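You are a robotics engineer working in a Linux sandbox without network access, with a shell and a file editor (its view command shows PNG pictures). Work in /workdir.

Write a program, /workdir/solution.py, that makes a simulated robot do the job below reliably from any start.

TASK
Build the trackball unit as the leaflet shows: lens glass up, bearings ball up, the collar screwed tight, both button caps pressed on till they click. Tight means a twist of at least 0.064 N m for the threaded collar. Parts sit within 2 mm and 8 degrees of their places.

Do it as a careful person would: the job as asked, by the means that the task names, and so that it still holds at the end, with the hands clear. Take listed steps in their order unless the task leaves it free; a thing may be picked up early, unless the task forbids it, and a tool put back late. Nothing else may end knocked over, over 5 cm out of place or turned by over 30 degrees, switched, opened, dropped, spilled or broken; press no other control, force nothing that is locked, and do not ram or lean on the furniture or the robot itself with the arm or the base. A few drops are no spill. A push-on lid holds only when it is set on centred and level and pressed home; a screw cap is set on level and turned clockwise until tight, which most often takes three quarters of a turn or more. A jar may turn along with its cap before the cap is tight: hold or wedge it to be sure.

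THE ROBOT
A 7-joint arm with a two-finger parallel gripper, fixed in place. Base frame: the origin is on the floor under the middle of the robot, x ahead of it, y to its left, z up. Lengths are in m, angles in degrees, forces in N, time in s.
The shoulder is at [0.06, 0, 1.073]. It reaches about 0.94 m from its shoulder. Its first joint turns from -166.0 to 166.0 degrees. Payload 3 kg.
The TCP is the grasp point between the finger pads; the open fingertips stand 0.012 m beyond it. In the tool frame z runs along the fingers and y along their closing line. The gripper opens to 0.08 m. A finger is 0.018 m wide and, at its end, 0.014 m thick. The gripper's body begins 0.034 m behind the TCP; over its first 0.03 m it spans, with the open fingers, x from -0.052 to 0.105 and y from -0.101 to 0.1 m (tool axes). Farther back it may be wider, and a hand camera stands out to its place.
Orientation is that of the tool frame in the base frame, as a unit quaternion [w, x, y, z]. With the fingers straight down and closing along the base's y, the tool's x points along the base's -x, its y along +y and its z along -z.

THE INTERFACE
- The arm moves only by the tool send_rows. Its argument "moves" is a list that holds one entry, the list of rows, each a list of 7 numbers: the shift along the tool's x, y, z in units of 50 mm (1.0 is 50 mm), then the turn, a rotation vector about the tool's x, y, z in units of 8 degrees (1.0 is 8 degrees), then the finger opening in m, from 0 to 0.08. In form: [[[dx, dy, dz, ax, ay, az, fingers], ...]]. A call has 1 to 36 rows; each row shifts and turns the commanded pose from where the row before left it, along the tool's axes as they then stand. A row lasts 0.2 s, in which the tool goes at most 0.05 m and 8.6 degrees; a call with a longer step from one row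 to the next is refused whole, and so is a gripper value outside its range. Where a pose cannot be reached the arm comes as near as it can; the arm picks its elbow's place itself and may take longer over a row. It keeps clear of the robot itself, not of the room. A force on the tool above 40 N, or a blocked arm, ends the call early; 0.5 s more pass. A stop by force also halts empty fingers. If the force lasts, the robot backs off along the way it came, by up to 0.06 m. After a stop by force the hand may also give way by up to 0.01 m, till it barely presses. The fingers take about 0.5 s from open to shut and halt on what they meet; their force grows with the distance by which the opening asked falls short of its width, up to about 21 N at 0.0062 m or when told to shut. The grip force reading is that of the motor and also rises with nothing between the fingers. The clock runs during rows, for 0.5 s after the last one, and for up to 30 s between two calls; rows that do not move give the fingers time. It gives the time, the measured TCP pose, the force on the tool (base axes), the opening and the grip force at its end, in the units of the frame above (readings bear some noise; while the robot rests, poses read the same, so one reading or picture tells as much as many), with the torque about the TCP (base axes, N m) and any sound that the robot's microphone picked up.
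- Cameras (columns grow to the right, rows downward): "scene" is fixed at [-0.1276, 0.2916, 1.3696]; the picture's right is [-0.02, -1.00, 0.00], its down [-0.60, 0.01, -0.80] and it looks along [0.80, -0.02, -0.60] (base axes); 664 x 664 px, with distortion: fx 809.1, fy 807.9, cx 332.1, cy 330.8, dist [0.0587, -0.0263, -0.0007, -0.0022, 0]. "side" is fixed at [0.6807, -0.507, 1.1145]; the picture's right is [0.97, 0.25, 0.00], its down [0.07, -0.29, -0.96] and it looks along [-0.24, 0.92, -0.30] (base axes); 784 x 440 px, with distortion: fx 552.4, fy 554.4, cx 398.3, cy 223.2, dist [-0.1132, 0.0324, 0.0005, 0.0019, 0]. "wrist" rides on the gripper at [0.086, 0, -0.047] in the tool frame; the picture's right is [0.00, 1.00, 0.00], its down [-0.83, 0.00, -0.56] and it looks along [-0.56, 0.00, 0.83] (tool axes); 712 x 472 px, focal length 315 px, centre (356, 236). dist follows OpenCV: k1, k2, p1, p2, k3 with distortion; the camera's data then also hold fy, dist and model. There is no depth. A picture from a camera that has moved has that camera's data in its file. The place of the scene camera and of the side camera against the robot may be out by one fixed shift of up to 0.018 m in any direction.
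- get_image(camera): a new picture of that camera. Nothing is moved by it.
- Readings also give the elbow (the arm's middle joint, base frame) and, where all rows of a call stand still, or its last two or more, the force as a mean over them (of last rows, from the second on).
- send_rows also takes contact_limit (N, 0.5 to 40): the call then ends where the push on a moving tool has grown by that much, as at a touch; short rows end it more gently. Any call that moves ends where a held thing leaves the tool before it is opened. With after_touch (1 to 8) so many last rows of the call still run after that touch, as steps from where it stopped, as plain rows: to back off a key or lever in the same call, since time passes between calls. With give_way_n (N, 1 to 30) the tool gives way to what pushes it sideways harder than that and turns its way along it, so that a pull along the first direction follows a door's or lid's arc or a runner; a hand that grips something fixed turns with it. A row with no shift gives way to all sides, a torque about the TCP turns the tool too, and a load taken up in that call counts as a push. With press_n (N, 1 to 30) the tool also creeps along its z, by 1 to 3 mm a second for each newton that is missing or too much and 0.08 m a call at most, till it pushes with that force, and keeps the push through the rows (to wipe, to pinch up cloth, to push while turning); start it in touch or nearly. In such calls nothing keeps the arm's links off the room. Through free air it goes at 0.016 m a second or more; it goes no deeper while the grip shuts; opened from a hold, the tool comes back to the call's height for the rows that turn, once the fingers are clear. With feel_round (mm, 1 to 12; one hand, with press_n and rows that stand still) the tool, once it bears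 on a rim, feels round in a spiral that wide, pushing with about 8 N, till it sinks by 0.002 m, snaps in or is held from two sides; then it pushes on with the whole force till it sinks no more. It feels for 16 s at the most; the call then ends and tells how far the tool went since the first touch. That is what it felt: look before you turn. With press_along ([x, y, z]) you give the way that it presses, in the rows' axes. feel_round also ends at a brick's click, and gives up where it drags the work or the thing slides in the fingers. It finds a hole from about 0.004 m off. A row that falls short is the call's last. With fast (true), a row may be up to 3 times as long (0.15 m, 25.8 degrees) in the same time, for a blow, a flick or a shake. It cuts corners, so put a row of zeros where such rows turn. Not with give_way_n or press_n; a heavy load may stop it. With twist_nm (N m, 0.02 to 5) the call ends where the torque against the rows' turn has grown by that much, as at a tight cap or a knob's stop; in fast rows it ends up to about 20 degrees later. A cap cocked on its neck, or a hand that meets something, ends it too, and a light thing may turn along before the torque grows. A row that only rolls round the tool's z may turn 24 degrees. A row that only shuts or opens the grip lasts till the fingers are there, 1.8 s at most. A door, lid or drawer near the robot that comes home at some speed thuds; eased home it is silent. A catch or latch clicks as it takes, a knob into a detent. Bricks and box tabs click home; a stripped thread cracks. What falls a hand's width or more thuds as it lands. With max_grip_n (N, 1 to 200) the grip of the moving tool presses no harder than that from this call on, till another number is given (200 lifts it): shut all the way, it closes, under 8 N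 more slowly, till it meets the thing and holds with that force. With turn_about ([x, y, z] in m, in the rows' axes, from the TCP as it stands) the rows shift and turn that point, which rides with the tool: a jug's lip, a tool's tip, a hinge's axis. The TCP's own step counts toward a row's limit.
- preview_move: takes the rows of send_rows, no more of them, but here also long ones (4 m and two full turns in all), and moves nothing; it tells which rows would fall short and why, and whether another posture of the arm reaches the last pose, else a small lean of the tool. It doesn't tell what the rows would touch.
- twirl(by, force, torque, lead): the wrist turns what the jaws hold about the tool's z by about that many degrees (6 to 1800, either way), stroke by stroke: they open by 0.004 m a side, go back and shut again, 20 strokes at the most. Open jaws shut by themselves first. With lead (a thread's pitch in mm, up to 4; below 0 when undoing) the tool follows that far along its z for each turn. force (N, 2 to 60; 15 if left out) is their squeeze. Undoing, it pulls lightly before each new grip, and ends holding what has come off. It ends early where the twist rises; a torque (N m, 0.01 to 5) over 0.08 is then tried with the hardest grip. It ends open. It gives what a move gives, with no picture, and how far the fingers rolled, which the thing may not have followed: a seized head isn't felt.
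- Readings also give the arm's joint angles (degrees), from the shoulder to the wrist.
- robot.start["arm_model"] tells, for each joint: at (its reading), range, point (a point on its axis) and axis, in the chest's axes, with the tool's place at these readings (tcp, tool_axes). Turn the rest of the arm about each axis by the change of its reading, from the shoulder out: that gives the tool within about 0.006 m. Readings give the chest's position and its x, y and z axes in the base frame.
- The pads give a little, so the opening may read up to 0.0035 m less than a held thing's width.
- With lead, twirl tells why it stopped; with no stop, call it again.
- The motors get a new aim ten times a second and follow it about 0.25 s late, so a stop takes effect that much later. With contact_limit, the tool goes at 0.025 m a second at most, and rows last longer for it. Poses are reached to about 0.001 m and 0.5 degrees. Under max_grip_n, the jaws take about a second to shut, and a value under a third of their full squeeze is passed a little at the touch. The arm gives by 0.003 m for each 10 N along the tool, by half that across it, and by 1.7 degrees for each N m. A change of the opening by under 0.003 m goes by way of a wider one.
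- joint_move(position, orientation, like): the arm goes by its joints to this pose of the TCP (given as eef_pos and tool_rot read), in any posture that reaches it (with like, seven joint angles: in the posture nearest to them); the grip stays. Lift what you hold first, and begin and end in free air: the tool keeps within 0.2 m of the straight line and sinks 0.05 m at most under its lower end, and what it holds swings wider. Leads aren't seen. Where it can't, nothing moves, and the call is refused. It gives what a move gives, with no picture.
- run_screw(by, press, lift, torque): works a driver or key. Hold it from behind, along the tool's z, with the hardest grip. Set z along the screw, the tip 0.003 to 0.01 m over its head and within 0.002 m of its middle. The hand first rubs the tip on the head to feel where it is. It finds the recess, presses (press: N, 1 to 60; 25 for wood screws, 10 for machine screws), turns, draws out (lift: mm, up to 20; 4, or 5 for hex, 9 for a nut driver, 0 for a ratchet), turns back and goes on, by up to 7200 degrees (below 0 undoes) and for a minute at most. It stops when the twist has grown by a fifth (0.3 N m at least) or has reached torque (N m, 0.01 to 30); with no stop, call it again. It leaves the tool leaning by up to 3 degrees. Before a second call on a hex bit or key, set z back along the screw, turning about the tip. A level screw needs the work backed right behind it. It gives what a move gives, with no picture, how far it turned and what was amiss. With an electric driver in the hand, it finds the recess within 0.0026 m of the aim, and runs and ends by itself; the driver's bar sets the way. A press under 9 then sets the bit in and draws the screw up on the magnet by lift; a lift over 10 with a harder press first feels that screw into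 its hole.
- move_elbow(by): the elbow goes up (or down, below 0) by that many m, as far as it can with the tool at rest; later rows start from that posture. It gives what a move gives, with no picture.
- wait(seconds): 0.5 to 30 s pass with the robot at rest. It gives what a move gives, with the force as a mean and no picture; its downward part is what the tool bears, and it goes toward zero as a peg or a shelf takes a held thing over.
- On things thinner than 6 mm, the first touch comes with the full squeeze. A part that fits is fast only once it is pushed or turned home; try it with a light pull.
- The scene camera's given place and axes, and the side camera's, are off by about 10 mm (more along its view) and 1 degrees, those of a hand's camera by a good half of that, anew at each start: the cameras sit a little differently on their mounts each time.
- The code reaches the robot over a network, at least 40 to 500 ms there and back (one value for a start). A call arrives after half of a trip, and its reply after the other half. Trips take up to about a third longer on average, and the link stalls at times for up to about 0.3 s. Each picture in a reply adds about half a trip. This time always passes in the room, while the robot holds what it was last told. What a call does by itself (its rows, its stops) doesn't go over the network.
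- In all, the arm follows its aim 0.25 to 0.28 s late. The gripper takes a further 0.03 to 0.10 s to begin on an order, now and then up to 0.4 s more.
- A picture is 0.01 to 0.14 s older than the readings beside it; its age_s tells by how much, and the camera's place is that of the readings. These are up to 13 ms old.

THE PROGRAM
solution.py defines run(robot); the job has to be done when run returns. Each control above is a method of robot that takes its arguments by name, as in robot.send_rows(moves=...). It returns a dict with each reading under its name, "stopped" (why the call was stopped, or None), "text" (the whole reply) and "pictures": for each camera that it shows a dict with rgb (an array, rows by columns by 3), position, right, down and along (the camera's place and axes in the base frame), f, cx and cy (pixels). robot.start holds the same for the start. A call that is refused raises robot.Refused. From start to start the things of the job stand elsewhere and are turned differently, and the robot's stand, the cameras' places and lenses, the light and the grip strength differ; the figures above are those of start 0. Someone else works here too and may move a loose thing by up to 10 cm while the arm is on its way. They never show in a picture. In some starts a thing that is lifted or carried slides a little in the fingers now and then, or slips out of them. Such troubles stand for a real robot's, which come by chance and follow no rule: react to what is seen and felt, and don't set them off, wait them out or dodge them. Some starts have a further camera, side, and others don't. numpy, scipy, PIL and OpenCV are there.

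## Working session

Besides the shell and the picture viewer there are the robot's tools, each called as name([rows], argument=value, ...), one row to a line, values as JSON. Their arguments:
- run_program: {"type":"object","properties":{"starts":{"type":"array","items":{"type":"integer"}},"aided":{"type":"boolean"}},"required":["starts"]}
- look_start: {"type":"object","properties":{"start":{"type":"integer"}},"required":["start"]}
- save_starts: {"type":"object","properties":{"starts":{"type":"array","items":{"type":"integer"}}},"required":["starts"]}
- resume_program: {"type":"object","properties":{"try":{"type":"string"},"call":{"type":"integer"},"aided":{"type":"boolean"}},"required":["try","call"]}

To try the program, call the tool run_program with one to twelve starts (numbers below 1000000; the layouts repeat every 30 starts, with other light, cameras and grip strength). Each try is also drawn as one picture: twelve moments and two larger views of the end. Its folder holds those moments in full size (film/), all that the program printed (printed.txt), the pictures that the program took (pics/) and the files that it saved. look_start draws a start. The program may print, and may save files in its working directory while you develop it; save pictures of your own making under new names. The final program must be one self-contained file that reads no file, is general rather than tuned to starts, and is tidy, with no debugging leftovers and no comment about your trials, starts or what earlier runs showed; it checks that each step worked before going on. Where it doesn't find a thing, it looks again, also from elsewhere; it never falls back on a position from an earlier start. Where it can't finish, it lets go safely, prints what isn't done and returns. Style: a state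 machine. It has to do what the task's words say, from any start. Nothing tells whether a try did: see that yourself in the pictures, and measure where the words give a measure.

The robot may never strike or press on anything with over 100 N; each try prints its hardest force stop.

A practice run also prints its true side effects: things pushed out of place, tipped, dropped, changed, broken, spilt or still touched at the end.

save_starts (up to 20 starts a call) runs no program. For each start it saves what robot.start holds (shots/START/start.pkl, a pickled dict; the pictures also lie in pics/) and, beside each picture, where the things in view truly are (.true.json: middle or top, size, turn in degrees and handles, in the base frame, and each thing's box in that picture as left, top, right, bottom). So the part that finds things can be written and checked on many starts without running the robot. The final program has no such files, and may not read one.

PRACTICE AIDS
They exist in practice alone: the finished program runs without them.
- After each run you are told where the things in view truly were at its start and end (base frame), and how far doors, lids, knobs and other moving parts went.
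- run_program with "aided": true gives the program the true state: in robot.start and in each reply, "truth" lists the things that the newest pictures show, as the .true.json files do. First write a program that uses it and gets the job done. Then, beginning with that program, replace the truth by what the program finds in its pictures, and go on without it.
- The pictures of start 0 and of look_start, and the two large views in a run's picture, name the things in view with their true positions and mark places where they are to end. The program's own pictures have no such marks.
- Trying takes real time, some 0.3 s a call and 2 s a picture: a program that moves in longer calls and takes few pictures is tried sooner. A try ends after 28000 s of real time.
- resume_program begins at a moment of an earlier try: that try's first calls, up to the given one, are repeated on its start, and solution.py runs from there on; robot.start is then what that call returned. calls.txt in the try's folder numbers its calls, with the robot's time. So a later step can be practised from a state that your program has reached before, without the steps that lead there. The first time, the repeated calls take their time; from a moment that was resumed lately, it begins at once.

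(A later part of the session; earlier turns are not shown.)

```bash
cd /workdir && cat src/70_task.py
```

```text
# ---------------------------------------------------------------- the state machine

SEATED = freedoms([(0.4, 0, 0), (0, 0.4, 0), (0, 0, 3)], 2 * np.eye(3))
NEARBY = box(np.arange(-2, 2.01, 0.1), np.arange(-1.5, 1.51, 0.1), (0,))   # in the tool's axes
PATIENCE = 16  # setbacks borne in one step


def likeliest(expected, misses):
    """The place near the expected pose at which a part is likeliest to go in, given where it did not."""
    places = expected.p + NEARBY @ expected.R.T
    odds = np.exp(-(NEARBY[:, 0] / 0.8) ** 2 - (NEARBY[:, 1] / 0.55) ** 2)
    for miss in misses:
        odds *= 1 - 0.8 * np.exp(-(flat(places - miss) / 0.45) ** 2)
    return places[odds.argmax()]


def is_home(part, goal, slack=1.0):
    """Whether a measured part is at its goal; slack widens the tolerances."""
    off = part.within(goal.p, goal.R)
    errors = (flat(off.p) / 1.6, off.p[2] / 1.4, -off.p[2] / 2.5, off.tilt / 6, abs(off.yaw) / 7)
    return part.score > 0.35 and max(errors) < slack


class Builder(Hand):
    """Each state is a method that returns the next state."""

    def __init__(self, robot):
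        super().__init__(robot)
        self.heading = work_heading(robot.start["pictures"]["scene"])
        self.overview = []
        self.target = None      # the loose part that is due
        self.place = None       # the tool pose planned for putting it in
        self.last_seen = None   # where that part was last
        self.pressed = False    # whether the part that is due has been pressed on once more
        self.setbacks = 0

    @property
    def step(self):
        return STEPS[len(self.world.fitted)]

    def run(self, state):
        while state and self.setbacks <= PATIENCE:
            try:
                state = state()
            except Exception as trouble:   # a refused call or a failed computation is a setback like any other
                print(f"{state.__name__}: {trouble}")
                self.setbacks += 1
                state = self.recover
        if state:
            self.give_up()

    # -------- getting to know the table

    def find_work(self):
        """Looks about with the hand camera if the fixed one does not show the parts."""
        self.straighten()
        self.arm.rise_to(NOMINAL_TABLE + 300)
        for turn in (0, 45, -45, 90, -90):
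            if self.heading is None:
                self.arm.glide(Pose(around_robot(480, turn, 1050), turn, -6), rest=2)
                self.heading = work_heading(self.robot.get_image(camera="wrist")["pictures"]["wrist"])
        if self.heading is None:
            raise Trouble("the parts are not in sight")
        return self.survey

    def survey(self):
        """Looks over the table from all sides and enters what stands there."""
        heading, world, self.heading = self.heading, self.world, None
        poses = [*[Pose(around_robot(510, heading + turn, 1000), heading + turn, -6) for turn in (-25, 0, 25)],
                 Pose(around_robot(560, heading + 20, 910), heading + 110, 30),
                 *[Pose(around_robot(610, heading + turn, 905), heading + turn + 180, 48) for turn in (20, 0, -20)],
                 Pose(around_robot(560, heading - 20, 910), heading - 110, 30)]
        views = self.overview = []
        for pose in poses:
            self.arm.move(pose, rest=2)
            views.append(self.picture())
        self.optics.table_colour = commonest_colour(views[3:])
        leaflet = find_leaflet(views, calibrate_on_features(views, self.optics.mount), world.table)
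        if not leaflet:
            raise Trouble("the leaflet is not in sight")
        hidden = leaflet.bodies
        top = TopView(views, around_robot(680, azimuth(leaflet.p), 0), world.table + 12, hidden)
        feet = [foot.moved(turn=rot_z(half)) for foot in top.rectangles(FOOT, world.table) for half in (0, 180)]
        foot = best_fit(views, feet, hidden_by=hidden, reaches=(6, 4, 3, 2))
        tray = best_fit(views, top.rectangles(TRAY, world.table), hidden_by=hidden + foot.bodies, reaches=(6, 4, 3, 2))
        self.note("found", leaflet.score, foot.score, tray.score)
        if foot.score < 0.25:
            raise Trouble("the foot is not in sight")
        world.leaflet, world.top_view, world.foot, world.tray, self.heading = leaflet, top, foot, tray, heading
        world.update(views)
        for board in world.parts(BOARD):
            if board.bottom > world.table + BOARD_STAND - 2:
                world.stand = Thing(STAND, board.p - UP * STAND.height)
        return self.calibrate

    def calibrate(self):
        """Measures the foot from close by, and with it the table's height and the camera's seat."""
        world = self.world
        views = self.inspect(world.foot.middle, (0, 90, 180, 270), 160)
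        foot = self.refit(views, world.foot, UPRIGHT, (8, 5, 3, 2))
        if foot.score < 0.3:
            world.foot = None
            raise Trouble("the foot is not where it was")
        world.foot = foot
        foot, *loose = calibrate_on_edges(views + self.overview, [foot, *world.loose], world.hiding)
        feet = [self.refit(views, foot.moved(turn=rot_z(half)), reaches=(2, 2)) for half in (0, 180)]
        self.note("feet", foot.score, feet[0].score, feet[1].score)
        foot = max(feet, key=lambda foot: foot.score)
        rise = foot.p[2] - world.table
        world.foot, world.table = foot, foot.p[2]
        world.loose = [new.moved(UP * (old.p[2] + rise - new.p[2])) for old, new in zip(world.loose, loose)]
        return self.place_foot

    def place_foot(self):
        """Slides the bare foot a little if the hand cannot do every step where it stands."""
        if self.world.fitted or foot_suits(self.world):
            return self.find_part
        short, long = (15, 30, 45), (60, 80)
        shifts = (plan_foot_shift(self.world, *option) for option in ((short, 9), (short, 5), (long, 9), (long, 5)))
        transfer = next(filter(None, shifts), None)
        if not transfer:
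            return self.find_part
        self.take(transfer)
        turned = self.arm.aim.turned(transfer.release.yaw - transfer.grasp.yaw, transfer.grasp.p)
        self.arm.glide(turned.shifted(transfer.release.p - transfer.grasp.p), shift=4, turn=2.5)
        self.world.foot = settled(self.let_go(), self.world.table)
        self.setbacks += 1
        return self.examine_foot

    # -------- one step of the leaflet

    def awkwardness(self, part):
        """Of like parts the nearest standing one is taken first, unless one has fallen onto the foot."""
        return flat(part.p - self.world.foot.p) + 500 * (part.tilt > 10 and not self.world.on_foot(part))

    def find_part(self):
        """Measures the part that is due from close by."""
        world, kind = self.world, self.step.kind
        if not world.parts(kind):
            return self.search
        thing = min(world.parts(kind), key=self.awkwardness)
        self.last_seen = thing.middle
        turns = (0, 90, 180) if thing.tilt > 10 else (0, 90)
        slanting = kind is LENS or thing.tilt > 10 or self.setbacks
        views = self.inspect(thing.middle, turns, 130 + 2 * kind.half.max(), pitch=0 if slanting else 20)
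        seen = [new for new in world.update(views) if new.kind is kind and flat(new.middle - thing.middle) < 25]
        self.target = seen[0] if seen else None
        self.note("target", [(new.score, new.tilt) for new in seen])
        if not seen:
            world.loose = world.without(thing).loose
            world.phantoms.append(thing)
        if not seen or self.setbacks and seen[0].score < 0.8:
            self.target = world.enter_tumbled(views, kind, instead_of=self.target) or self.target
        if self.target and (self.target.tilt <= 10 or thing.tilt > 10):
            return self.pick
        self.setbacks += 1
        return self.find_part

    def pick(self):
        """Takes the part; if it cannot go straight to its place, puts it or a part in its way on a better spot."""
        world, thing = self.world, self.target
        if thing.kind in SMALL and not self.pressed and thing.tilt < 30:
            entry = self.step.goal(world.foot, self.step.entry).p
            if flat(thing.p - entry) < 3.5 and thing.p[2] < entry[2]:
                return self.reseat
        transfer = plan_mounting(world, self.step, thing)
        if transfer:
            self.place = transfer.release
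            self.take(transfer)
            return self.insert
        beside = [part for part in world.without(thing).loose
                  if flat(part.middle - thing.middle) < thing.kind.half.max() + part.kind.half.max() + 22]
        movable = [*beside, thing] if len(world.failed_grasps) > 1 else [thing, *beside]
        transfer = next(filter(None, (plan_move(world, part) for part in movable)), None)
        if not transfer:
            world.failed_grasps.clear()
            raise Trouble(f"the {thing.kind.name} cannot be gripped where it is")
        self.take(transfer)
        self.set_down(transfer.release)
        self.setbacks += 1
        return self.examine_foot if world.on_foot(transfer.thing) else self.find_part

    def insert(self):
        """Brings the held part over its place, measures both, and lowers it."""
        arm, step, world = self.arm, self.step, self.world
        hover = 38 if step.kind in CAPS else 6
        self.last_seen = step.goal(world.foot).middle
        self.travel(self.pose_for(step.goal(world.foot, step.entry + hover), self.place.yaw))
        for _ in range(4):
            view = self.picture()
            if not self.check_load(view) or abs(self.upright_pitch) > 14:
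                raise Trouble(f"the {step.kind.name} is askew in the fingers")
            guide = self.refit([view], world.mounted[1] if step.kind in (*SMALL, BALL) else world.foot, SLIGHTLY)
            if guide.score < 0.3:
                raise Trouble("the foot is not where it was")
            goal = step.goal(replace(guide, p=np.array([*guide.p[:2], world.table])), step.entry)
            if self.press_on(goal) if step.kind in CAPS else self.peck(goal):
                return self.tighten if step.kind is COLLAR else self.release
            arm.rise_to(arm.p[2] + self.sunk_by() + hover)
        raise Trouble(f"the {step.kind.name} does not go in")

    def sunk_by(self):
        """How far the held part is below the height at which it meets its guide."""
        return self.world.table + self.step.entry - self.held.p[2]

    def peck(self, goal):
        """Dips the held part lightly at its place, again and again, until it goes in; returns whether it did."""
        arm, misses = self.arm, []
        for _ in range(6):
            entry = self.pose_for(goal, self.place.yaw)
            arm.settle(replace(entry, p=likeliest(entry, misses) + 0.3 * UP), within=0.5)
            went_in = self.ease_down()
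            self.note("peck", went_in, (arm.p - entry.p) @ entry.R, arm.force @ entry.R)
            if went_in:
                return True
            if goal.kind in SMALL:
                # The picture gave the part's line of sight; the touch tells where on that line it is.
                sight = self.load.p - CAMERA_PLACE
                self.load = self.load.moved(-min(self.sunk_by(), self.sunk_by() / 2) * sight / sight[2])
            misses.append(arm.p)
            arm.glide(arm.aim.at_height(arm.p[2] + max(self.sunk_by(), 0) + 3))
        return False

    def ease_down(self):
        """Lowers the held part in steps too short to push it hard; returns whether it got in."""
        arm, kind, depth = self.arm, self.step.kind, self.step.entry - self.step.release
        while self.sunk_by() < min(depth - 0.5, 5):
            self.note("   down", self.sunk_by(), arm.force @ arm.axes)
            delicate = kind is BALL or kind in SMALL and self.sunk_by() < 2   # a push would tip a bearing
            if arm.force[2] > (LIGHT_TOUCH if delicate else 4):
                return self.sunk_by() > (2.3 if kind in SMALL else depth - 1.5)
            stride = 1.3 if kind in (*SMALL, BALL) else 1.7
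            arm.glide(arm.aim.shifted(-UP * min(stride, depth - self.sunk_by() + 0.3 * (kind is not BALL))), rest=3)
        if depth > 5:
            arm.lower(arm.p[2] + self.sunk_by() - depth - (kind is not BOARD), limit=4)
        return self.sunk_by() > depth - (2.6 if kind is COLLAR else 1.5)

    def press_on(self, goal):
        """Sets the held cap on its switch and presses; returns whether it went onto the switch."""
        arm, entry = self.arm, self.pose_for(goal, self.place.yaw)
        arm.clicked = self.pressed = False
        arm.settle(entry.shifted(UP), within=0.35)
        arm.lower(entry.p[2] - self.step.entry + self.step.home - 1, limit=4)
        self.note("lowered", self.sunk_by(), (arm.p - entry.p) @ entry.R)
        if not arm.clicked:
            arm.press(15, **({} if self.sunk_by() > 3.5 else {"feel_round": 3}))
        self.note("press", arm.clicked, self.sunk_by(), (arm.p - entry.p) @ entry.R, arm.force @ entry.R, np.array(arm.reply["wrist_torque"]) @ entry.R, arm.aim.pitch)
        return arm.clicked or self.sunk_by() > 3.5

    def press_home(self):
        """Presses with shut fingers on the cap that sits on its switch but has not clicked."""
        arm, cap = self.arm, self.step.goal(self.world.foot)
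        self.travel(pinch(cap.p, cap.top + 12, self.place.yaw))
        arm.grip(0, 20)
        arm.lower(arm.p[2] - 14, limit=4)
        arm.press(20)
        self.note("pressed", arm.clicked, arm.p[2] - 12 - cap.top, arm.force)
        arm.rise_to(cap.top + 40)
        arm.grip(60)
        self.pressed = True
        return self.examine_foot

    def tighten(self):
        """Screws the collar down stroke by stroke."""
        arm, world = self.arm, self.world
        grasp = Pose(world.foot.at(UP * 51), 0)
        yaws = azimuth(grasp.p) + np.arange(-100, 195, 6.0)
        others = replace(world, foot=None, fitted=[])
        spans = ndimage.label([others.clearance(replace(grasp, yaw=yaw), 64) > 5 for yaw in yaws])[0]
        if not spans.any():
            raise Trouble("there is no room to turn the collar")
        yaws = yaws[spans == np.bincount(spans)[1:].argmax() + 1]
        if not self.load:
            self.travel(replace(grasp, yaw=yaws[-1]), 64)
        self.load = None
        for _ in range(int(1800 / max(np.ptp(yaws), 60)) + 1):
            arm.grip(64)
            arm.roll(arm.aim.yaw - yaws[-1], pace=22)
            arm.settle(replace(grasp, yaw=yaws[-1]), within=0.5)
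            arm.grip(0, SQUEEZE[COLLAR])
            stopped = arm.roll(np.ptp(yaws), pace=12, press_n=3, twist_nm=0.07)
            self.note("stroke", np.ptp(yaws), arm.aim.yaw - yaws[0], arm.p[2] - grasp.p[2], arm.width, stopped)
            if stopped and self.twists_tight(arm.aim.yaw - yaws[0]):
                self.load = self.step.goal(world.foot).within(arm.p, arm.axes)
                return self.release
        raise Trouble("the collar does not get tight")

    def twists_tight(self, room):
        """Turns on in small steps, as far as there is room; returns whether the collar got tight.

        The hand bears down meanwhile, so that the foot does not turn along.
        """
        twists = [0.0]
        while twists[-1] < 0.2 and sum(twists[-2:]) < 2 * 0.15 and len(twists) < min(room, 45) / 1.2:
            self.arm.send([[0, 0, 0, 0, 0, 1.2 / 8, 0]], press_n=6)
            twists.append(self.arm.twist)
        self.arm.aim_here()
        self.note("twists", twists)
        return twists[-1] >= 0.2 or sum(twists[-2:]) >= 2 * 0.15 or len(twists) > 20 and np.mean(twists[-10:]) > 0.095

    def measure(self, views, step):
        """A step's part as the pictures show it at, or a little over, its place."""
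        guesses = [step.goal(self.world.foot, step.home + high) for high in (0, 2.5, 5.5, 9)]
        if step.kind in SMALL:
            guesses = [replace(guess, sunk=guess.top - (1.5 if step.kind is LENS else 7)) for guess in guesses]
        seen = max((self.refit(views, guess, SEATED, (4, 3, 2, 2)) for guess in guesses), key=lambda part: part.score)
        if step.kind in SMALL and not any(top_shows(view, seen) for view in views):
            seen.score = 0.0   # it is upside down, or the outline is that of its empty hole
        self.note("seen", seen.within(guesses[0].p, guesses[0].R).p, seen.tilt, wrap(seen.yaw - guesses[0].yaw), seen.score)
        return replace(seen, sunk=-np.inf)

    def release(self):
        """Lets the part go and looks whether it sits in its place."""
        arm, world, step = self.arm, self.world, self.step
        if step.kind in SMALL and arm.force[2] > LIGHT_TOUCH:
            arm.glide(arm.aim.shifted(1.2 * UP), rest=2)   # fingers that bear on the carrier would catch on it
        self.let_go()
        view = self.picture()
        turns = (0, -7, -15, -25) if step.kind is COLLAR else (0,)
        foot = best_fit([view], [world.foot.moved(turn=rot_z(turn)) for turn in turns], ways=SLIGHTLY,
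                        hidden_by=world.hiding(view, world.foot) + step.goal(world.foot).bodies)
        self.note("foot", foot.p - world.foot.p, wrap(foot.yaw - world.foot.yaw), foot.score)
        if foot.score > 0.4:
            world.foot = foot
        if is_home(self.measure([view], step), step.goal(world.foot)) and (arm.clicked or step.kind not in CAPS):
            return self.next_step
        self.setbacks += 1
        return self.examine_foot

    def next_step(self):
        self.world.fitted.append(self.step.goal(Thing(FOOT, np.zeros(3))))
        self.world.failed_grasps.clear()
        self.world.phantoms.clear()
        self.setbacks, self.arm.clicked, self.pressed = 0, False, False
        return self.find_part if len(self.world.fitted) < len(STEPS) else self.finish

    def finish(self):
        with suppress(Trouble, self.robot.Refused):
            self.arm.rise_to(self.world.table + 160)
        print("The trackball unit is built.")

    # -------- when something has gone wrong

    def recover(self):
        """Frees the hand, then sees how things stand."""
        arm = self.arm
        arm.aim_here()
        if self.load and self.load.kind is not FOOT:
            arm.grip(0)
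            if self.holding:
                return self.put_aside
            self.last_seen = np.array([*arm.p[:2], self.world.table + 10])
        self.load = None
        arm.grip(arm.opening or arm.width + 8)
        return self.examine_foot if self.world.foot and self.heading is not None else self.find_work

    def put_aside(self):
        """Sets the held part down on a free spot."""
        arm, world = self.arm, self.world
        pitch = np.clip(self.upright_pitch if -47 < self.upright_pitch < 70 else arm.aim.pitch, *PITCH_RANGES[0])
        for spot, turn in itertools.product(world.free_spots(arm.p)[:60:6], (0, 45, -45, 90, -90)):
            pose = Pose(np.zeros(3), azimuth(spot) + turn, pitch)
            part = self.load.carried(pose.p, pose.R)
            pose = pose.shifted([*(spot - part.middle)[:2], spot[2] - min(part.bottom, (FINGER @ pose.R[2]).min())])
            if world.clearance(pose.shifted(UP), arm.width + 10) > 3:
                self.set_down(pose)
                return self.examine_foot
        raise Trouble("there is no free spot")

    def examine_foot(self):
        """Measures the foot anew, and looks whether the part that is due is on it."""
        world, step = self.world, self.step
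        views = self.inspect(world.foot.middle, (0, 90, 180), 170, pitch=0)
        foot = self.refit(views, world.foot, reaches=(8, 5, 3, 2))
        if foot.score < 0.55:
            guesses = [world.foot.moved([x, y, 0], rot_z(turn)) for x, y, turn in box((-7, 0, 7), (-7, 0, 7), (-8, 0, 8))]
            foot = max((self.refit(views, guess, reaches=(8, 6, 4, 2)) for guess in guesses), key=lambda foot: foot.score)
        self.note("foot", foot.p - world.foot.p, wrap(foot.yaw - world.foot.yaw), foot.score)
        if foot.score < 0.42:
            world.foot = None
            raise Trouble("the foot is not where it was")
        world.foot = foot
        world.update(views)
        part = self.measure(views, step) if world.missing(step.kind) else None
        if not part or part.score < 0.45:
            if part and not world.enter_tumbled(views, step.kind):
                return self.search
            return self.place_foot if self.last_part_stays(views) else self.examine_foot
        if step.kind is COLLAR:
            return self.tighten
        if step.kind not in CAPS:
            if is_home(part, step.goal(foot)):
                return self.next_step
        elif is_home(part, step.goal(foot), slack=2.5):
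            if self.arm.clicked:
                return self.next_step
            if not self.pressed:
                return self.press_home
        self.target = part
        world.loose.append(part)
        return self.pick

    def reseat(self):
        """Rights a lens or a bearing that sits cocked in its hole; a pull on it would lift the carrier."""
        arm, step, part, foot = self.arm, self.step, self.target, self.world.foot
        self.pressed = True
        place = max(mount_poses(self.world.without(part), step), key=lambda entry: entry[0])[1]
        grasp = place.shifted((part.at(UP * 8.5) - step.goal(foot).p) * [1, 1, 0])
        self.take(Transfer(part, grasp, width_across(part, grasp.yaw) + 7, place))
        arm.glide(self.pose_for(step.goal(foot, self.held.p[2] - foot.p[2]), grasp.yaw), shift=0.7, turn=2, rest=2)
        self.ease_down()
        return self.release

    def last_part_stays(self, views):
        """Whether the part fitted last is still there; if it has been knocked or lifted off, it is due again."""
        world = self.world
        if not world.fitted or any(map(world.on_foot, world.loose)):
            return True
        last = STEPS[len(world.fitted) - 1]
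        if last.kind in (COLLAR, *CAPS) or self.measure(views, last).score > 0.25:
            return True
        world.fitted.pop()
        self.last_seen = None
        return False

    def search(self):
        """Looks for the part that is due: where it was last, closely on the dark foot, then all over the table."""
        world, kind = self.world, self.step.kind
        centre = world.foot.p if self.last_seen is None else self.last_seen
        spots = [around_robot(radius, self.heading + turn, world.table)
                 for turn in (0, 22, -22, 44, -44) for radius in (480, 640, 800)]
        spots = sorted(filter(world.top_view.on_table, spots), key=lambda spot: flat(spot - centre))
        wings = [world.foot.at(0.8 * at + UP * PLATE_TOP) for at in SWITCHES if kind in SMALL]
        looks = [(centre, (0, 120), 260), *[(wing, (0, 90, 180), 140, 0) for wing in wings],
                 *[(spot, (0, 120), 260) for spot in spots]]
        for look in looks:
            views = self.inspect(*look)
            world.update(views)
            if not world.missing(kind) or world.enter_tumbled(views, kind):
                break
        if not world.parts(kind):
            self.setbacks += PATIENCE // 3
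            raise Trouble(f"the {kind.name} is not to be found")
        return self.examine_foot

    def give_up(self):
        """Puts down what the hand holds, lifts it clear, and tells what is not done."""
        with suppress(Trouble, self.robot.Refused):
            if self.holding and self.load.kind is not FOOT:
                self.arm.aim_here()
                self.put_aside()
        with suppress(Trouble, self.robot.Refused):
            self.arm.aim_here()
            self.arm.grip(self.arm.width + 8)
            self.arm.rise_to(self.world.table + 160)
        print("Not fitted:", ", ".join(step.kind.name for step in STEPS[len(self.world.fitted):]))


def run(robot):
    builder = Builder(robot)
    builder.run(builder.find_work)
```

```bash
cd /workdir && cat src/00_head.py src/10_arm.py src/60_hand.py
```

```text
"""Builds the trackball unit that the leaflet shows.

Lengths are in millimetres and angles in degrees; only class Arm and class View talk in metres.
"""
import itertools
from contextlib import suppress
from copy import copy
from dataclasses import dataclass, field, replace
from functools import cached_property, partial

import cv2
import numpy as np
from scipy import ndimage
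from scipy.optimize import least_squares
from scipy.spatial import ConvexHull, KDTree
from scipy.spatial.transform import Rotation

UP = np.array([0.0, 0.0, 1.0])
SHOULDER = np.array([60.0, 0.0, 1073.0])
UPPER_ARM, FOREARM = 326.5, 392.5
NOMINAL_TABLE = 740.0


class Trouble(Exception):
    """A step did not work; the state machine looks again and decides what to do."""


# ---------------------------------------------------------------- geometry

def rot_z(angle):
    c, s = np.cos(np.radians(angle)), np.sin(np.radians(angle))
    return np.array([[c, -s, 0], [s, c, 0], [0, 0, 1]])


def rot_y(angle):
    c, s = np.cos(np.radians(angle)), np.sin(np.radians(angle))
    return np.array([[c, 0, s], [0, 1, 0], [-s, 0, c]])


def polar(radius, angle, z=0.0):
    return rot_z(angle) @ [radius, 0, z]


def bearing_of(vector):
    return np.degrees(np.arctan2(vector[1], vector[0]))


def azimuth(point):
    return bearing_of(point - SHOULDER)


def around_robot(radius, angle, z):
    return SHOULDER * [1, 1, 0] + polar(radius, angle, z)


def wrap(angle, low=-180.0, period=360.0):
    return (angle - low) % period + low


def flat(vector):
    """Horizontal length."""
    return np.hypot(vector[..., 0], vector[..., 1])


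@dataclass(frozen=True)
class Pose:
    """A tool pose: fingers down, turned by yaw, the camera's side lifted by pitch."""
    p: np.ndarray
    yaw: float
    pitch: float = 0.0

    @property
    def R(self):
        return rot_z(self.yaw) @ np.diag([-1.0, 1.0, -1.0]) @ rot_y(self.pitch)

    def shifted(self, by):
        return replace(self, p=self.p + by)

    def at_height(self, z):
        return replace(self, p=np.array([self.p[0], self.p[1], z]))

    def turned(self, angle, pivot):
        return Pose(pivot + rot_z(angle) @ (self.p - pivot), self.yaw + angle, self.pitch)

    def unwound(self):
        """The same pose with its yaw in the range that the last joint covers."""
        ahead = azimuth(self.p)
        return replace(self, yaw=ahead + wrap(self.yaw - ahead, -135))

    def towards(self, other, share):
        return Pose(self.p + share * (other.p - self.p), self.yaw + share * (other.yaw - self.yaw),
                    self.pitch + share * (other.pitch - self.pitch))

    def steps_to(self, other, shift, turn):
        count = max(np.linalg.norm(other.p - self.p) / shift,
                    np.hypot(other.yaw - self.yaw, other.pitch - self.pitch) / turn, 1)
        count = int(np.ceil(count - 1e-6))
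        return [self.towards(other, (i + 1) / count) for i in range(count)]

    def spare_reach(self):
        """How much farther the arm could stretch; negative where the pose is out of reach or may flip the wrist."""
        along = self.R[:, 2]
        flange = self.p - 207 * along - SHOULDER
        outward = flange - along * (flange @ along)
        wrist = flange - 88 * outward / np.linalg.norm(outward)
        span = np.linalg.norm(wrist)
        elbow_up = np.arccos(min(1, (FOREARM ** 2 + span ** 2 - UPPER_ARM ** 2) / (2 * FOREARM * span)))
        forearm_dip = np.degrees(np.arctan2(-wrist[2], flat(wrist)) + elbow_up) + 12
        bend = np.degrees(np.arctan2(-along[2], along @ polar(1, bearing_of(wrist)))) - forearm_dip
        if not -108 <= self.yaw - azimuth(self.p) <= 198 or abs(self.pitch) > 13 and bend < 4:
            return -100.0
        return UPPER_ARM + FOREARM - span
# ---------------------------------------------------------------- the arm

LIGHT_TOUCH = 1.4   # N


def tool_place(reply):
    return 1000 * np.array(reply["eef_pos"])


def tool_axes(reply):
    w, x, y, z = reply["tool_rot"]
    return Rotation.from_quat([x, y, z, w]).as_matrix()


class Arm:
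    """Sends rows and keeps track of the pose that the arm was last told to take."""

    def __init__(self, robot):
        self.robot = robot
        self.reply = robot.start
        self.opening = 80.0
        self.squeeze = 200
        self.clicked = False
        self.aim = self.measured()
        self.aim_axes = self.axes

    @property
    def p(self):
        return tool_place(self.reply)

    @property
    def axes(self):
        return tool_axes(self.reply)

    @property
    def width(self):
        return 1000 * self.reply["grip_width"]

    @property
    def force(self):
        return np.array(self.reply.get("mean force", self.reply["wrist_force"]))

    @property
    def twist(self):
        """The torque against a clockwise turn, in N m."""
        return self.reply["wrist_torque"][2]

    @property
    def twisted(self):
        """Whether the elbow or the wrist has drifted to where the arm loses reach."""
        angles = self.reply["joint angles"]
        return abs(angles[2]) > 48 or abs(angles[4]) > 105

    def measured(self):
        axes = self.axes
        yaw = bearing_of(axes[:, 1]) - 90
        return Pose(self.p, yaw, np.degrees(np.arctan2(axes[2, 0], -axes[2, 2]))).unwound()

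    def send(self, rows, **options):
        """Runs the rows; returns why they were stopped, or None."""
        for first in range(0, len(rows), 36):
            batch = [[float(value) for value in row] for row in rows[first:first + 36]]
            self.reply = self.robot.send_rows(moves=[batch], max_grip_n=self.squeeze, **options)
            self.clicked |= any(word in str(self.reply.get("heard")) for word in ("snap", "click"))
            if self.reply["stopped"]:
                return self.reply["stopped"]
            if "out of reach" in self.reply["text"]:
                return "a pose is out of reach"
        return None

    def move(self, *poses, shift=40, turn=8, rest=0, **options):
        """Goes through the poses in straight lines; returns why it was stopped, or None."""
        rows = []
        for goal in poses:
            for pose in self.aim.steps_to(goal, shift, turn):
                step = self.aim_axes.T @ (pose.p - self.aim.p) / 50
                twist = Rotation.from_matrix(self.aim_axes.T @ pose.R).as_rotvec(degrees=True) / 8
                rows.append([*step, *twist, self.opening / 1000])
                self.aim, self.aim_axes = pose, pose.R
        stopped = self.send(rows + [[0] * 6 + [self.opening / 1000]] * rest, **options)
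        if stopped:
            self.aim_here()
        return stopped

    def glide(self, *poses, **options):
        """A move that should meet nothing."""
        stopped = self.move(*poses, **options)
        if stopped:
            raise Trouble(stopped)

    def roll(self, angle, pace, **options):
        """Turns about the tool's own axis, clockwise as seen from above; returns why it was stopped, or None."""
        count = int(np.ceil(abs(angle) / pace))
        stopped = self.send([[0, 0, 0, 0, 0, angle / count / 8, self.opening / 1000]] * count, **options) if count else None
        self.aim_here()
        return stopped

    def untwist(self, pose):
        """Goes to a pose by the joints, with the elbow up and the wrist straight."""
        x, y, z, w = Rotation.from_matrix(pose.R).as_quat().tolist()
        self.reply = self.robot.joint_move(position=(pose.p / 1000).tolist(), orientation=[w, x, y, z],
                                           like=[float(azimuth(pose.p)), 5, 0, 130, 0, 45, 0])
        self.aim_here()

    def aim_here(self):
        self.aim, self.aim_axes = self.measured(), self.axes

    def settle(self, goal, within):
        """Comes down onto a pose, and again with the miss allowed for, until it is hit closely or something is felt."""
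        self.glide(goal.shifted(4 * UP), rest=2)
        miss = 0.3 * (self.p - self.aim.p) * [1, 1, 0]
        for _ in range(5):
            self.glide(goal.shifted(2.5 * UP - miss), goal.shifted(-miss), rest=2)
            if flat(self.p - goal.p) < within or self.force[2] > LIGHT_TOUCH:
                return
            miss += 0.7 * (self.p - goal.p)

    def lower(self, z, limit):
        """Goes straight down to z, or until it touches something; returns whether it touched."""
        drop = self.p[2] - z
        stages = [self.aim.shifted(UP * (left - drop)) for left in (4.5, 3, 1.5) if left < drop - 1]
        return bool(self.move(*stages, self.aim.shifted(-UP * drop), shift=2.5, contact_limit=limit))

    def press(self, force, **options):
        """Pushes straight down with the fingers shut on what they hold."""
        self.send([[0] * 7] * 6, press_n=force, press_along=(-UP @ self.axes).tolist(), **options)
        self.aim_here()

    def rise_to(self, z):
        self.glide(self.aim.shifted(UP * max(0, z - self.p[2])), shift=8, rest=2)

    def grip(self, opening, squeeze=None):
        self.opening = float(np.clip(opening, 0, 80))
        self.squeeze = squeeze or self.squeeze
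        self.send([[0] * 6 + [self.opening / 1000]])


# ---------------------------------------------------------------- looking and carrying

SLIDING = freedoms([(0.5, 0, 0), (0, 0.05, 0), (0, 0, 1.5)], [(0, 0.7, 0), (0, 0, 0.7)])   # in the tool's axes
SQUEEZE = {BOARD: 14, BALL: 16, COLLAR: 14}


def fit_load(views, load):
    """The held part as these pictures show it, and whether it has slid."""
    views = [view.in_tool_frame() for view in views]
    steady = fit(views, load, SLIDING, (4, 2, 2))
    slid = best_fit(views, [load.moved(UP * z) for z in (2, 3.5, 5, -2)], ways=SLIDING, reaches=(3, 2, 2))
    apart = np.linalg.norm(slid.p - steady.p)
    return (slid, True) if apart > 1.2 and slid.score > steady.score + 0.04 * apart else (steady, False)


class Hand:
    """The arm and its camera at work among the things of the world."""

    def __init__(self, robot):
        self.robot = robot
        self.arm = Arm(robot)
        self.world = World()
        self.optics = Optics()
        self.load = None        # the held part, in the tool's frame
        self.load_width = 0.0

    @property
    def held(self):
        return self.load.carried(self.arm.p, self.arm.axes)

    @property
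    def holding(self):
        return bool(self.load) and self.arm.width > max(3, self.load_width - 7)

    @property
    def upright_pitch(self):
        """The tool's pitch at which the held part is upright."""
        axis = self.load.R[:, 2]
        return np.degrees(np.arctan2(axis[0], -axis[2]))

    def picture(self):
        return View(self.robot.get_image(camera="wrist")["pictures"]["wrist"], self.arm.reply, self.optics)

    def refit(self, views, thing, ways=ON_LEVEL, reaches=(5, 3, 2, 2)):
        return fit(views, thing, ways, reaches, partial(self.world.hiding, thing=thing, load=self.load))

    def travel(self, goal, opening=None):
        """Goes over everything to a pose, setting the fingers on the way, and comes down warily."""
        arm = self.arm
        arm.aim_here()
        way = self.world.route(arm.aim, goal, max(arm.width, opening or 0), self.load)
        if way is None:
            raise Trouble("there is no free way")
        if opening:
            arm.glide(way[0])
            arm.opening = min(opening, 80)
        pace = 16 if self.load else 40
        if way[-1].p[2] < goal.p[2] + 5:
            arm.glide(*way, goal, shift=pace, rest=2)
        else:
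            arm.glide(*way, shift=pace, rest=1)
            arm.glide(goal, shift=5, rest=2, contact_limit=6)

    def straighten(self):
        """Gives a twisted arm its plain posture back, high over the table."""
        if self.arm.twisted:
            heading = azimuth(self.arm.p)
            home = Pose(around_robot(470, heading, self.world.table + 190), heading)
            with suppress(Trouble):
                self.travel(home)
            self.arm.untwist(home)

    def look_from(self, pose, opening=None):
        self.straighten()
        self.travel(pose, opening)
        return self.picture()

    def inspect(self, target, turns, distance, pitch=20):
        """Pictures of a spot from sides that are about these angles apart."""
        poses = self.world.viewpoints(target, distance, pitch) or self.world.viewpoints(target, distance + 90, pitch)
        if not poses:
            return []

        def nearest(yaw):
            return min(poses, key=lambda pose: abs(wrap(pose.yaw - yaw)))

        first = min(poses, key=lambda pose: abs(pose.yaw - self.arm.aim.yaw) / 10 + sum(
            abs(wrap(nearest(pose.yaw + turn).yaw - pose.yaw - turn)) for turn in turns))
        chosen = {pose.yaw: pose for pose in (nearest(first.yaw + turn) for turn in turns)}
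        order = sorted(chosen, reverse=bool(self.arm.aim.yaw > np.mean(list(chosen))))
        return [self.look_from(chosen[yaw]) for yaw in order]

    def take(self, transfer):
        """Grips a thing after a last look at it."""
        arm, thing, grasp = self.arm, transfer.thing, transfer.grasp
        tips = (FINGER @ grasp.R[2]).min()
        above = grasp.at_height(thing.top + 10 - tips)
        view = self.look_from(above, transfer.opening)
        visible = view.open_pixels(self.world.hiding(view, thing))
        in_sight = thing.kind is FOOT or patch_match(view, thing, visible) is not None
        seen = self.refit([view], thing, reaches=(7, 4, 2, 2)) if in_sight else thing
        self.world = self.world.without(thing)
        if seen.score < 0.3 or flat(seen.p - thing.p) > 4:
            raise Trouble(f"the {thing.kind.name} is not where it was")
        turn = wrap(seen.yaw - thing.yaw) if thing.kind in KEYED else 0
        grasp = grasp.turned(turn, thing.middle).shifted(seen.middle - thing.middle)
        self.world.failed_grasps.append(grasp)   # until it is known to hold
        arm.glide(grasp.at_height(above.p[2] - 5))
        on_floor = grasp.p[2] + tips < thing.bottom + 0.5 < self.world.table + BOARD_STAND - 2
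        if arm.lower(grasp.p[2] - on_floor, limit=4) and arm.p[2] > grasp.p[2] + 2:
            raise Trouble("the fingers met something")
        if on_floor:
            arm.grip(0, 5)
        arm.grip(0, SQUEEZE.get(thing.kind, 20))
        if not -3.5 - 3 * (thing.tilt > 10) < arm.width - width_across(seen, grasp.yaw) < 1.5 + (thing.tilt > 10):
            raise Trouble(f"the fingers did not get the {thing.kind.name}")
        self.world.failed_grasps.pop()
        across = arm.axes[:, 1]
        seen = seen.moved(across * ((arm.p - seen.middle) @ across))
        if thing.kind in CAPS and thing.tilt < 10:
            seen = seen.moved(turn=rot_z(wrap(bearing_of(across) - bearing_of(seen.R[:, 1]), -45, 90)))
        self.load, self.load_width = seen.within(arm.p, arm.axes), arm.width

    def check_load(self, view):
        """Measures how the held part sits, since it may have slid; returns whether it was made out."""
        arm, here = self.arm, self.arm.aim
        if not self.holding:
            raise Trouble(f"the {self.load.kind.name} has left the fingers")
        seen, slid = fit_load([view], self.load)
        self.note(" load", seen.score, slid, seen.p - self.load.p, seen.tilt)
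        if slid or seen.score < 0.4:
            # What lies behind the part may feign or hide its outline, so it is looked at against another background.
            arm.glide(here.shifted(45 * UP), shift=8, rest=2)
            views = [view, self.picture()]
            arm.glide(here, shift=8, rest=2)
            seen, slid = fit_load(views[0 if slid else 1:], self.load)
            self.note(" load again", seen.score, slid, seen.p - self.load.p, seen.tilt)
        if seen.score > 0.4:
            self.load = seen
        return seen.score > 0.4

    def pose_for(self, goal, yaw):
        """The tool pose, near this yaw, that brings the held part upright onto goal."""
        pose = Pose(np.zeros(3), yaw, np.clip(self.upright_pitch, -12, 12))
        if goal.kind in KEYED:
            period = 180 if goal.kind in CAPS else 360
            miss = goal.yaw - self.load.carried(pose.p, pose.R).yaw
            pose = pose.turned(wrap(miss, -period / 2, period), pose.p)
        return pose.shifted(goal.p - pose.R @ self.load.p)

    def let_go(self):
        """Opens the fingers and lifts them clear; returns the part as it was left."""
        part, self.load = self.held, None
        self.arm.grip(self.arm.width + (6 if part.kind in SMALL else 10))
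        self.arm.rise_to(part.top + 24)
        return part

    def set_down(self, release):
        """Puts the held part on the table, from a pose at which it touches that, after a look at the spot."""
        arm, table = self.arm, self.world.table
        view = self.look_from(release.shifted(58 * UP))
        self.check_load(view)
        self.world.update([view], self.held)
        if replace(self.world, table=-np.inf).clearance(release, arm.width + 10, self.load) < 0.5:
            raise Trouble("the spot is not free")
        arm.glide(release.shifted(24 * UP), shift=5, rest=2, contact_limit=4)
        lowest = min(self.held.bottom + 0.7, (FINGER @ arm.axes[2]).min() + arm.p[2] + 1)
        if arm.lower(arm.p[2] - lowest + table - 1.4, limit=3) and self.held.bottom > table + 15:
            raise Trouble("the spot is not free")
        self.world.loose.append(settled(self.let_go(), table))
```

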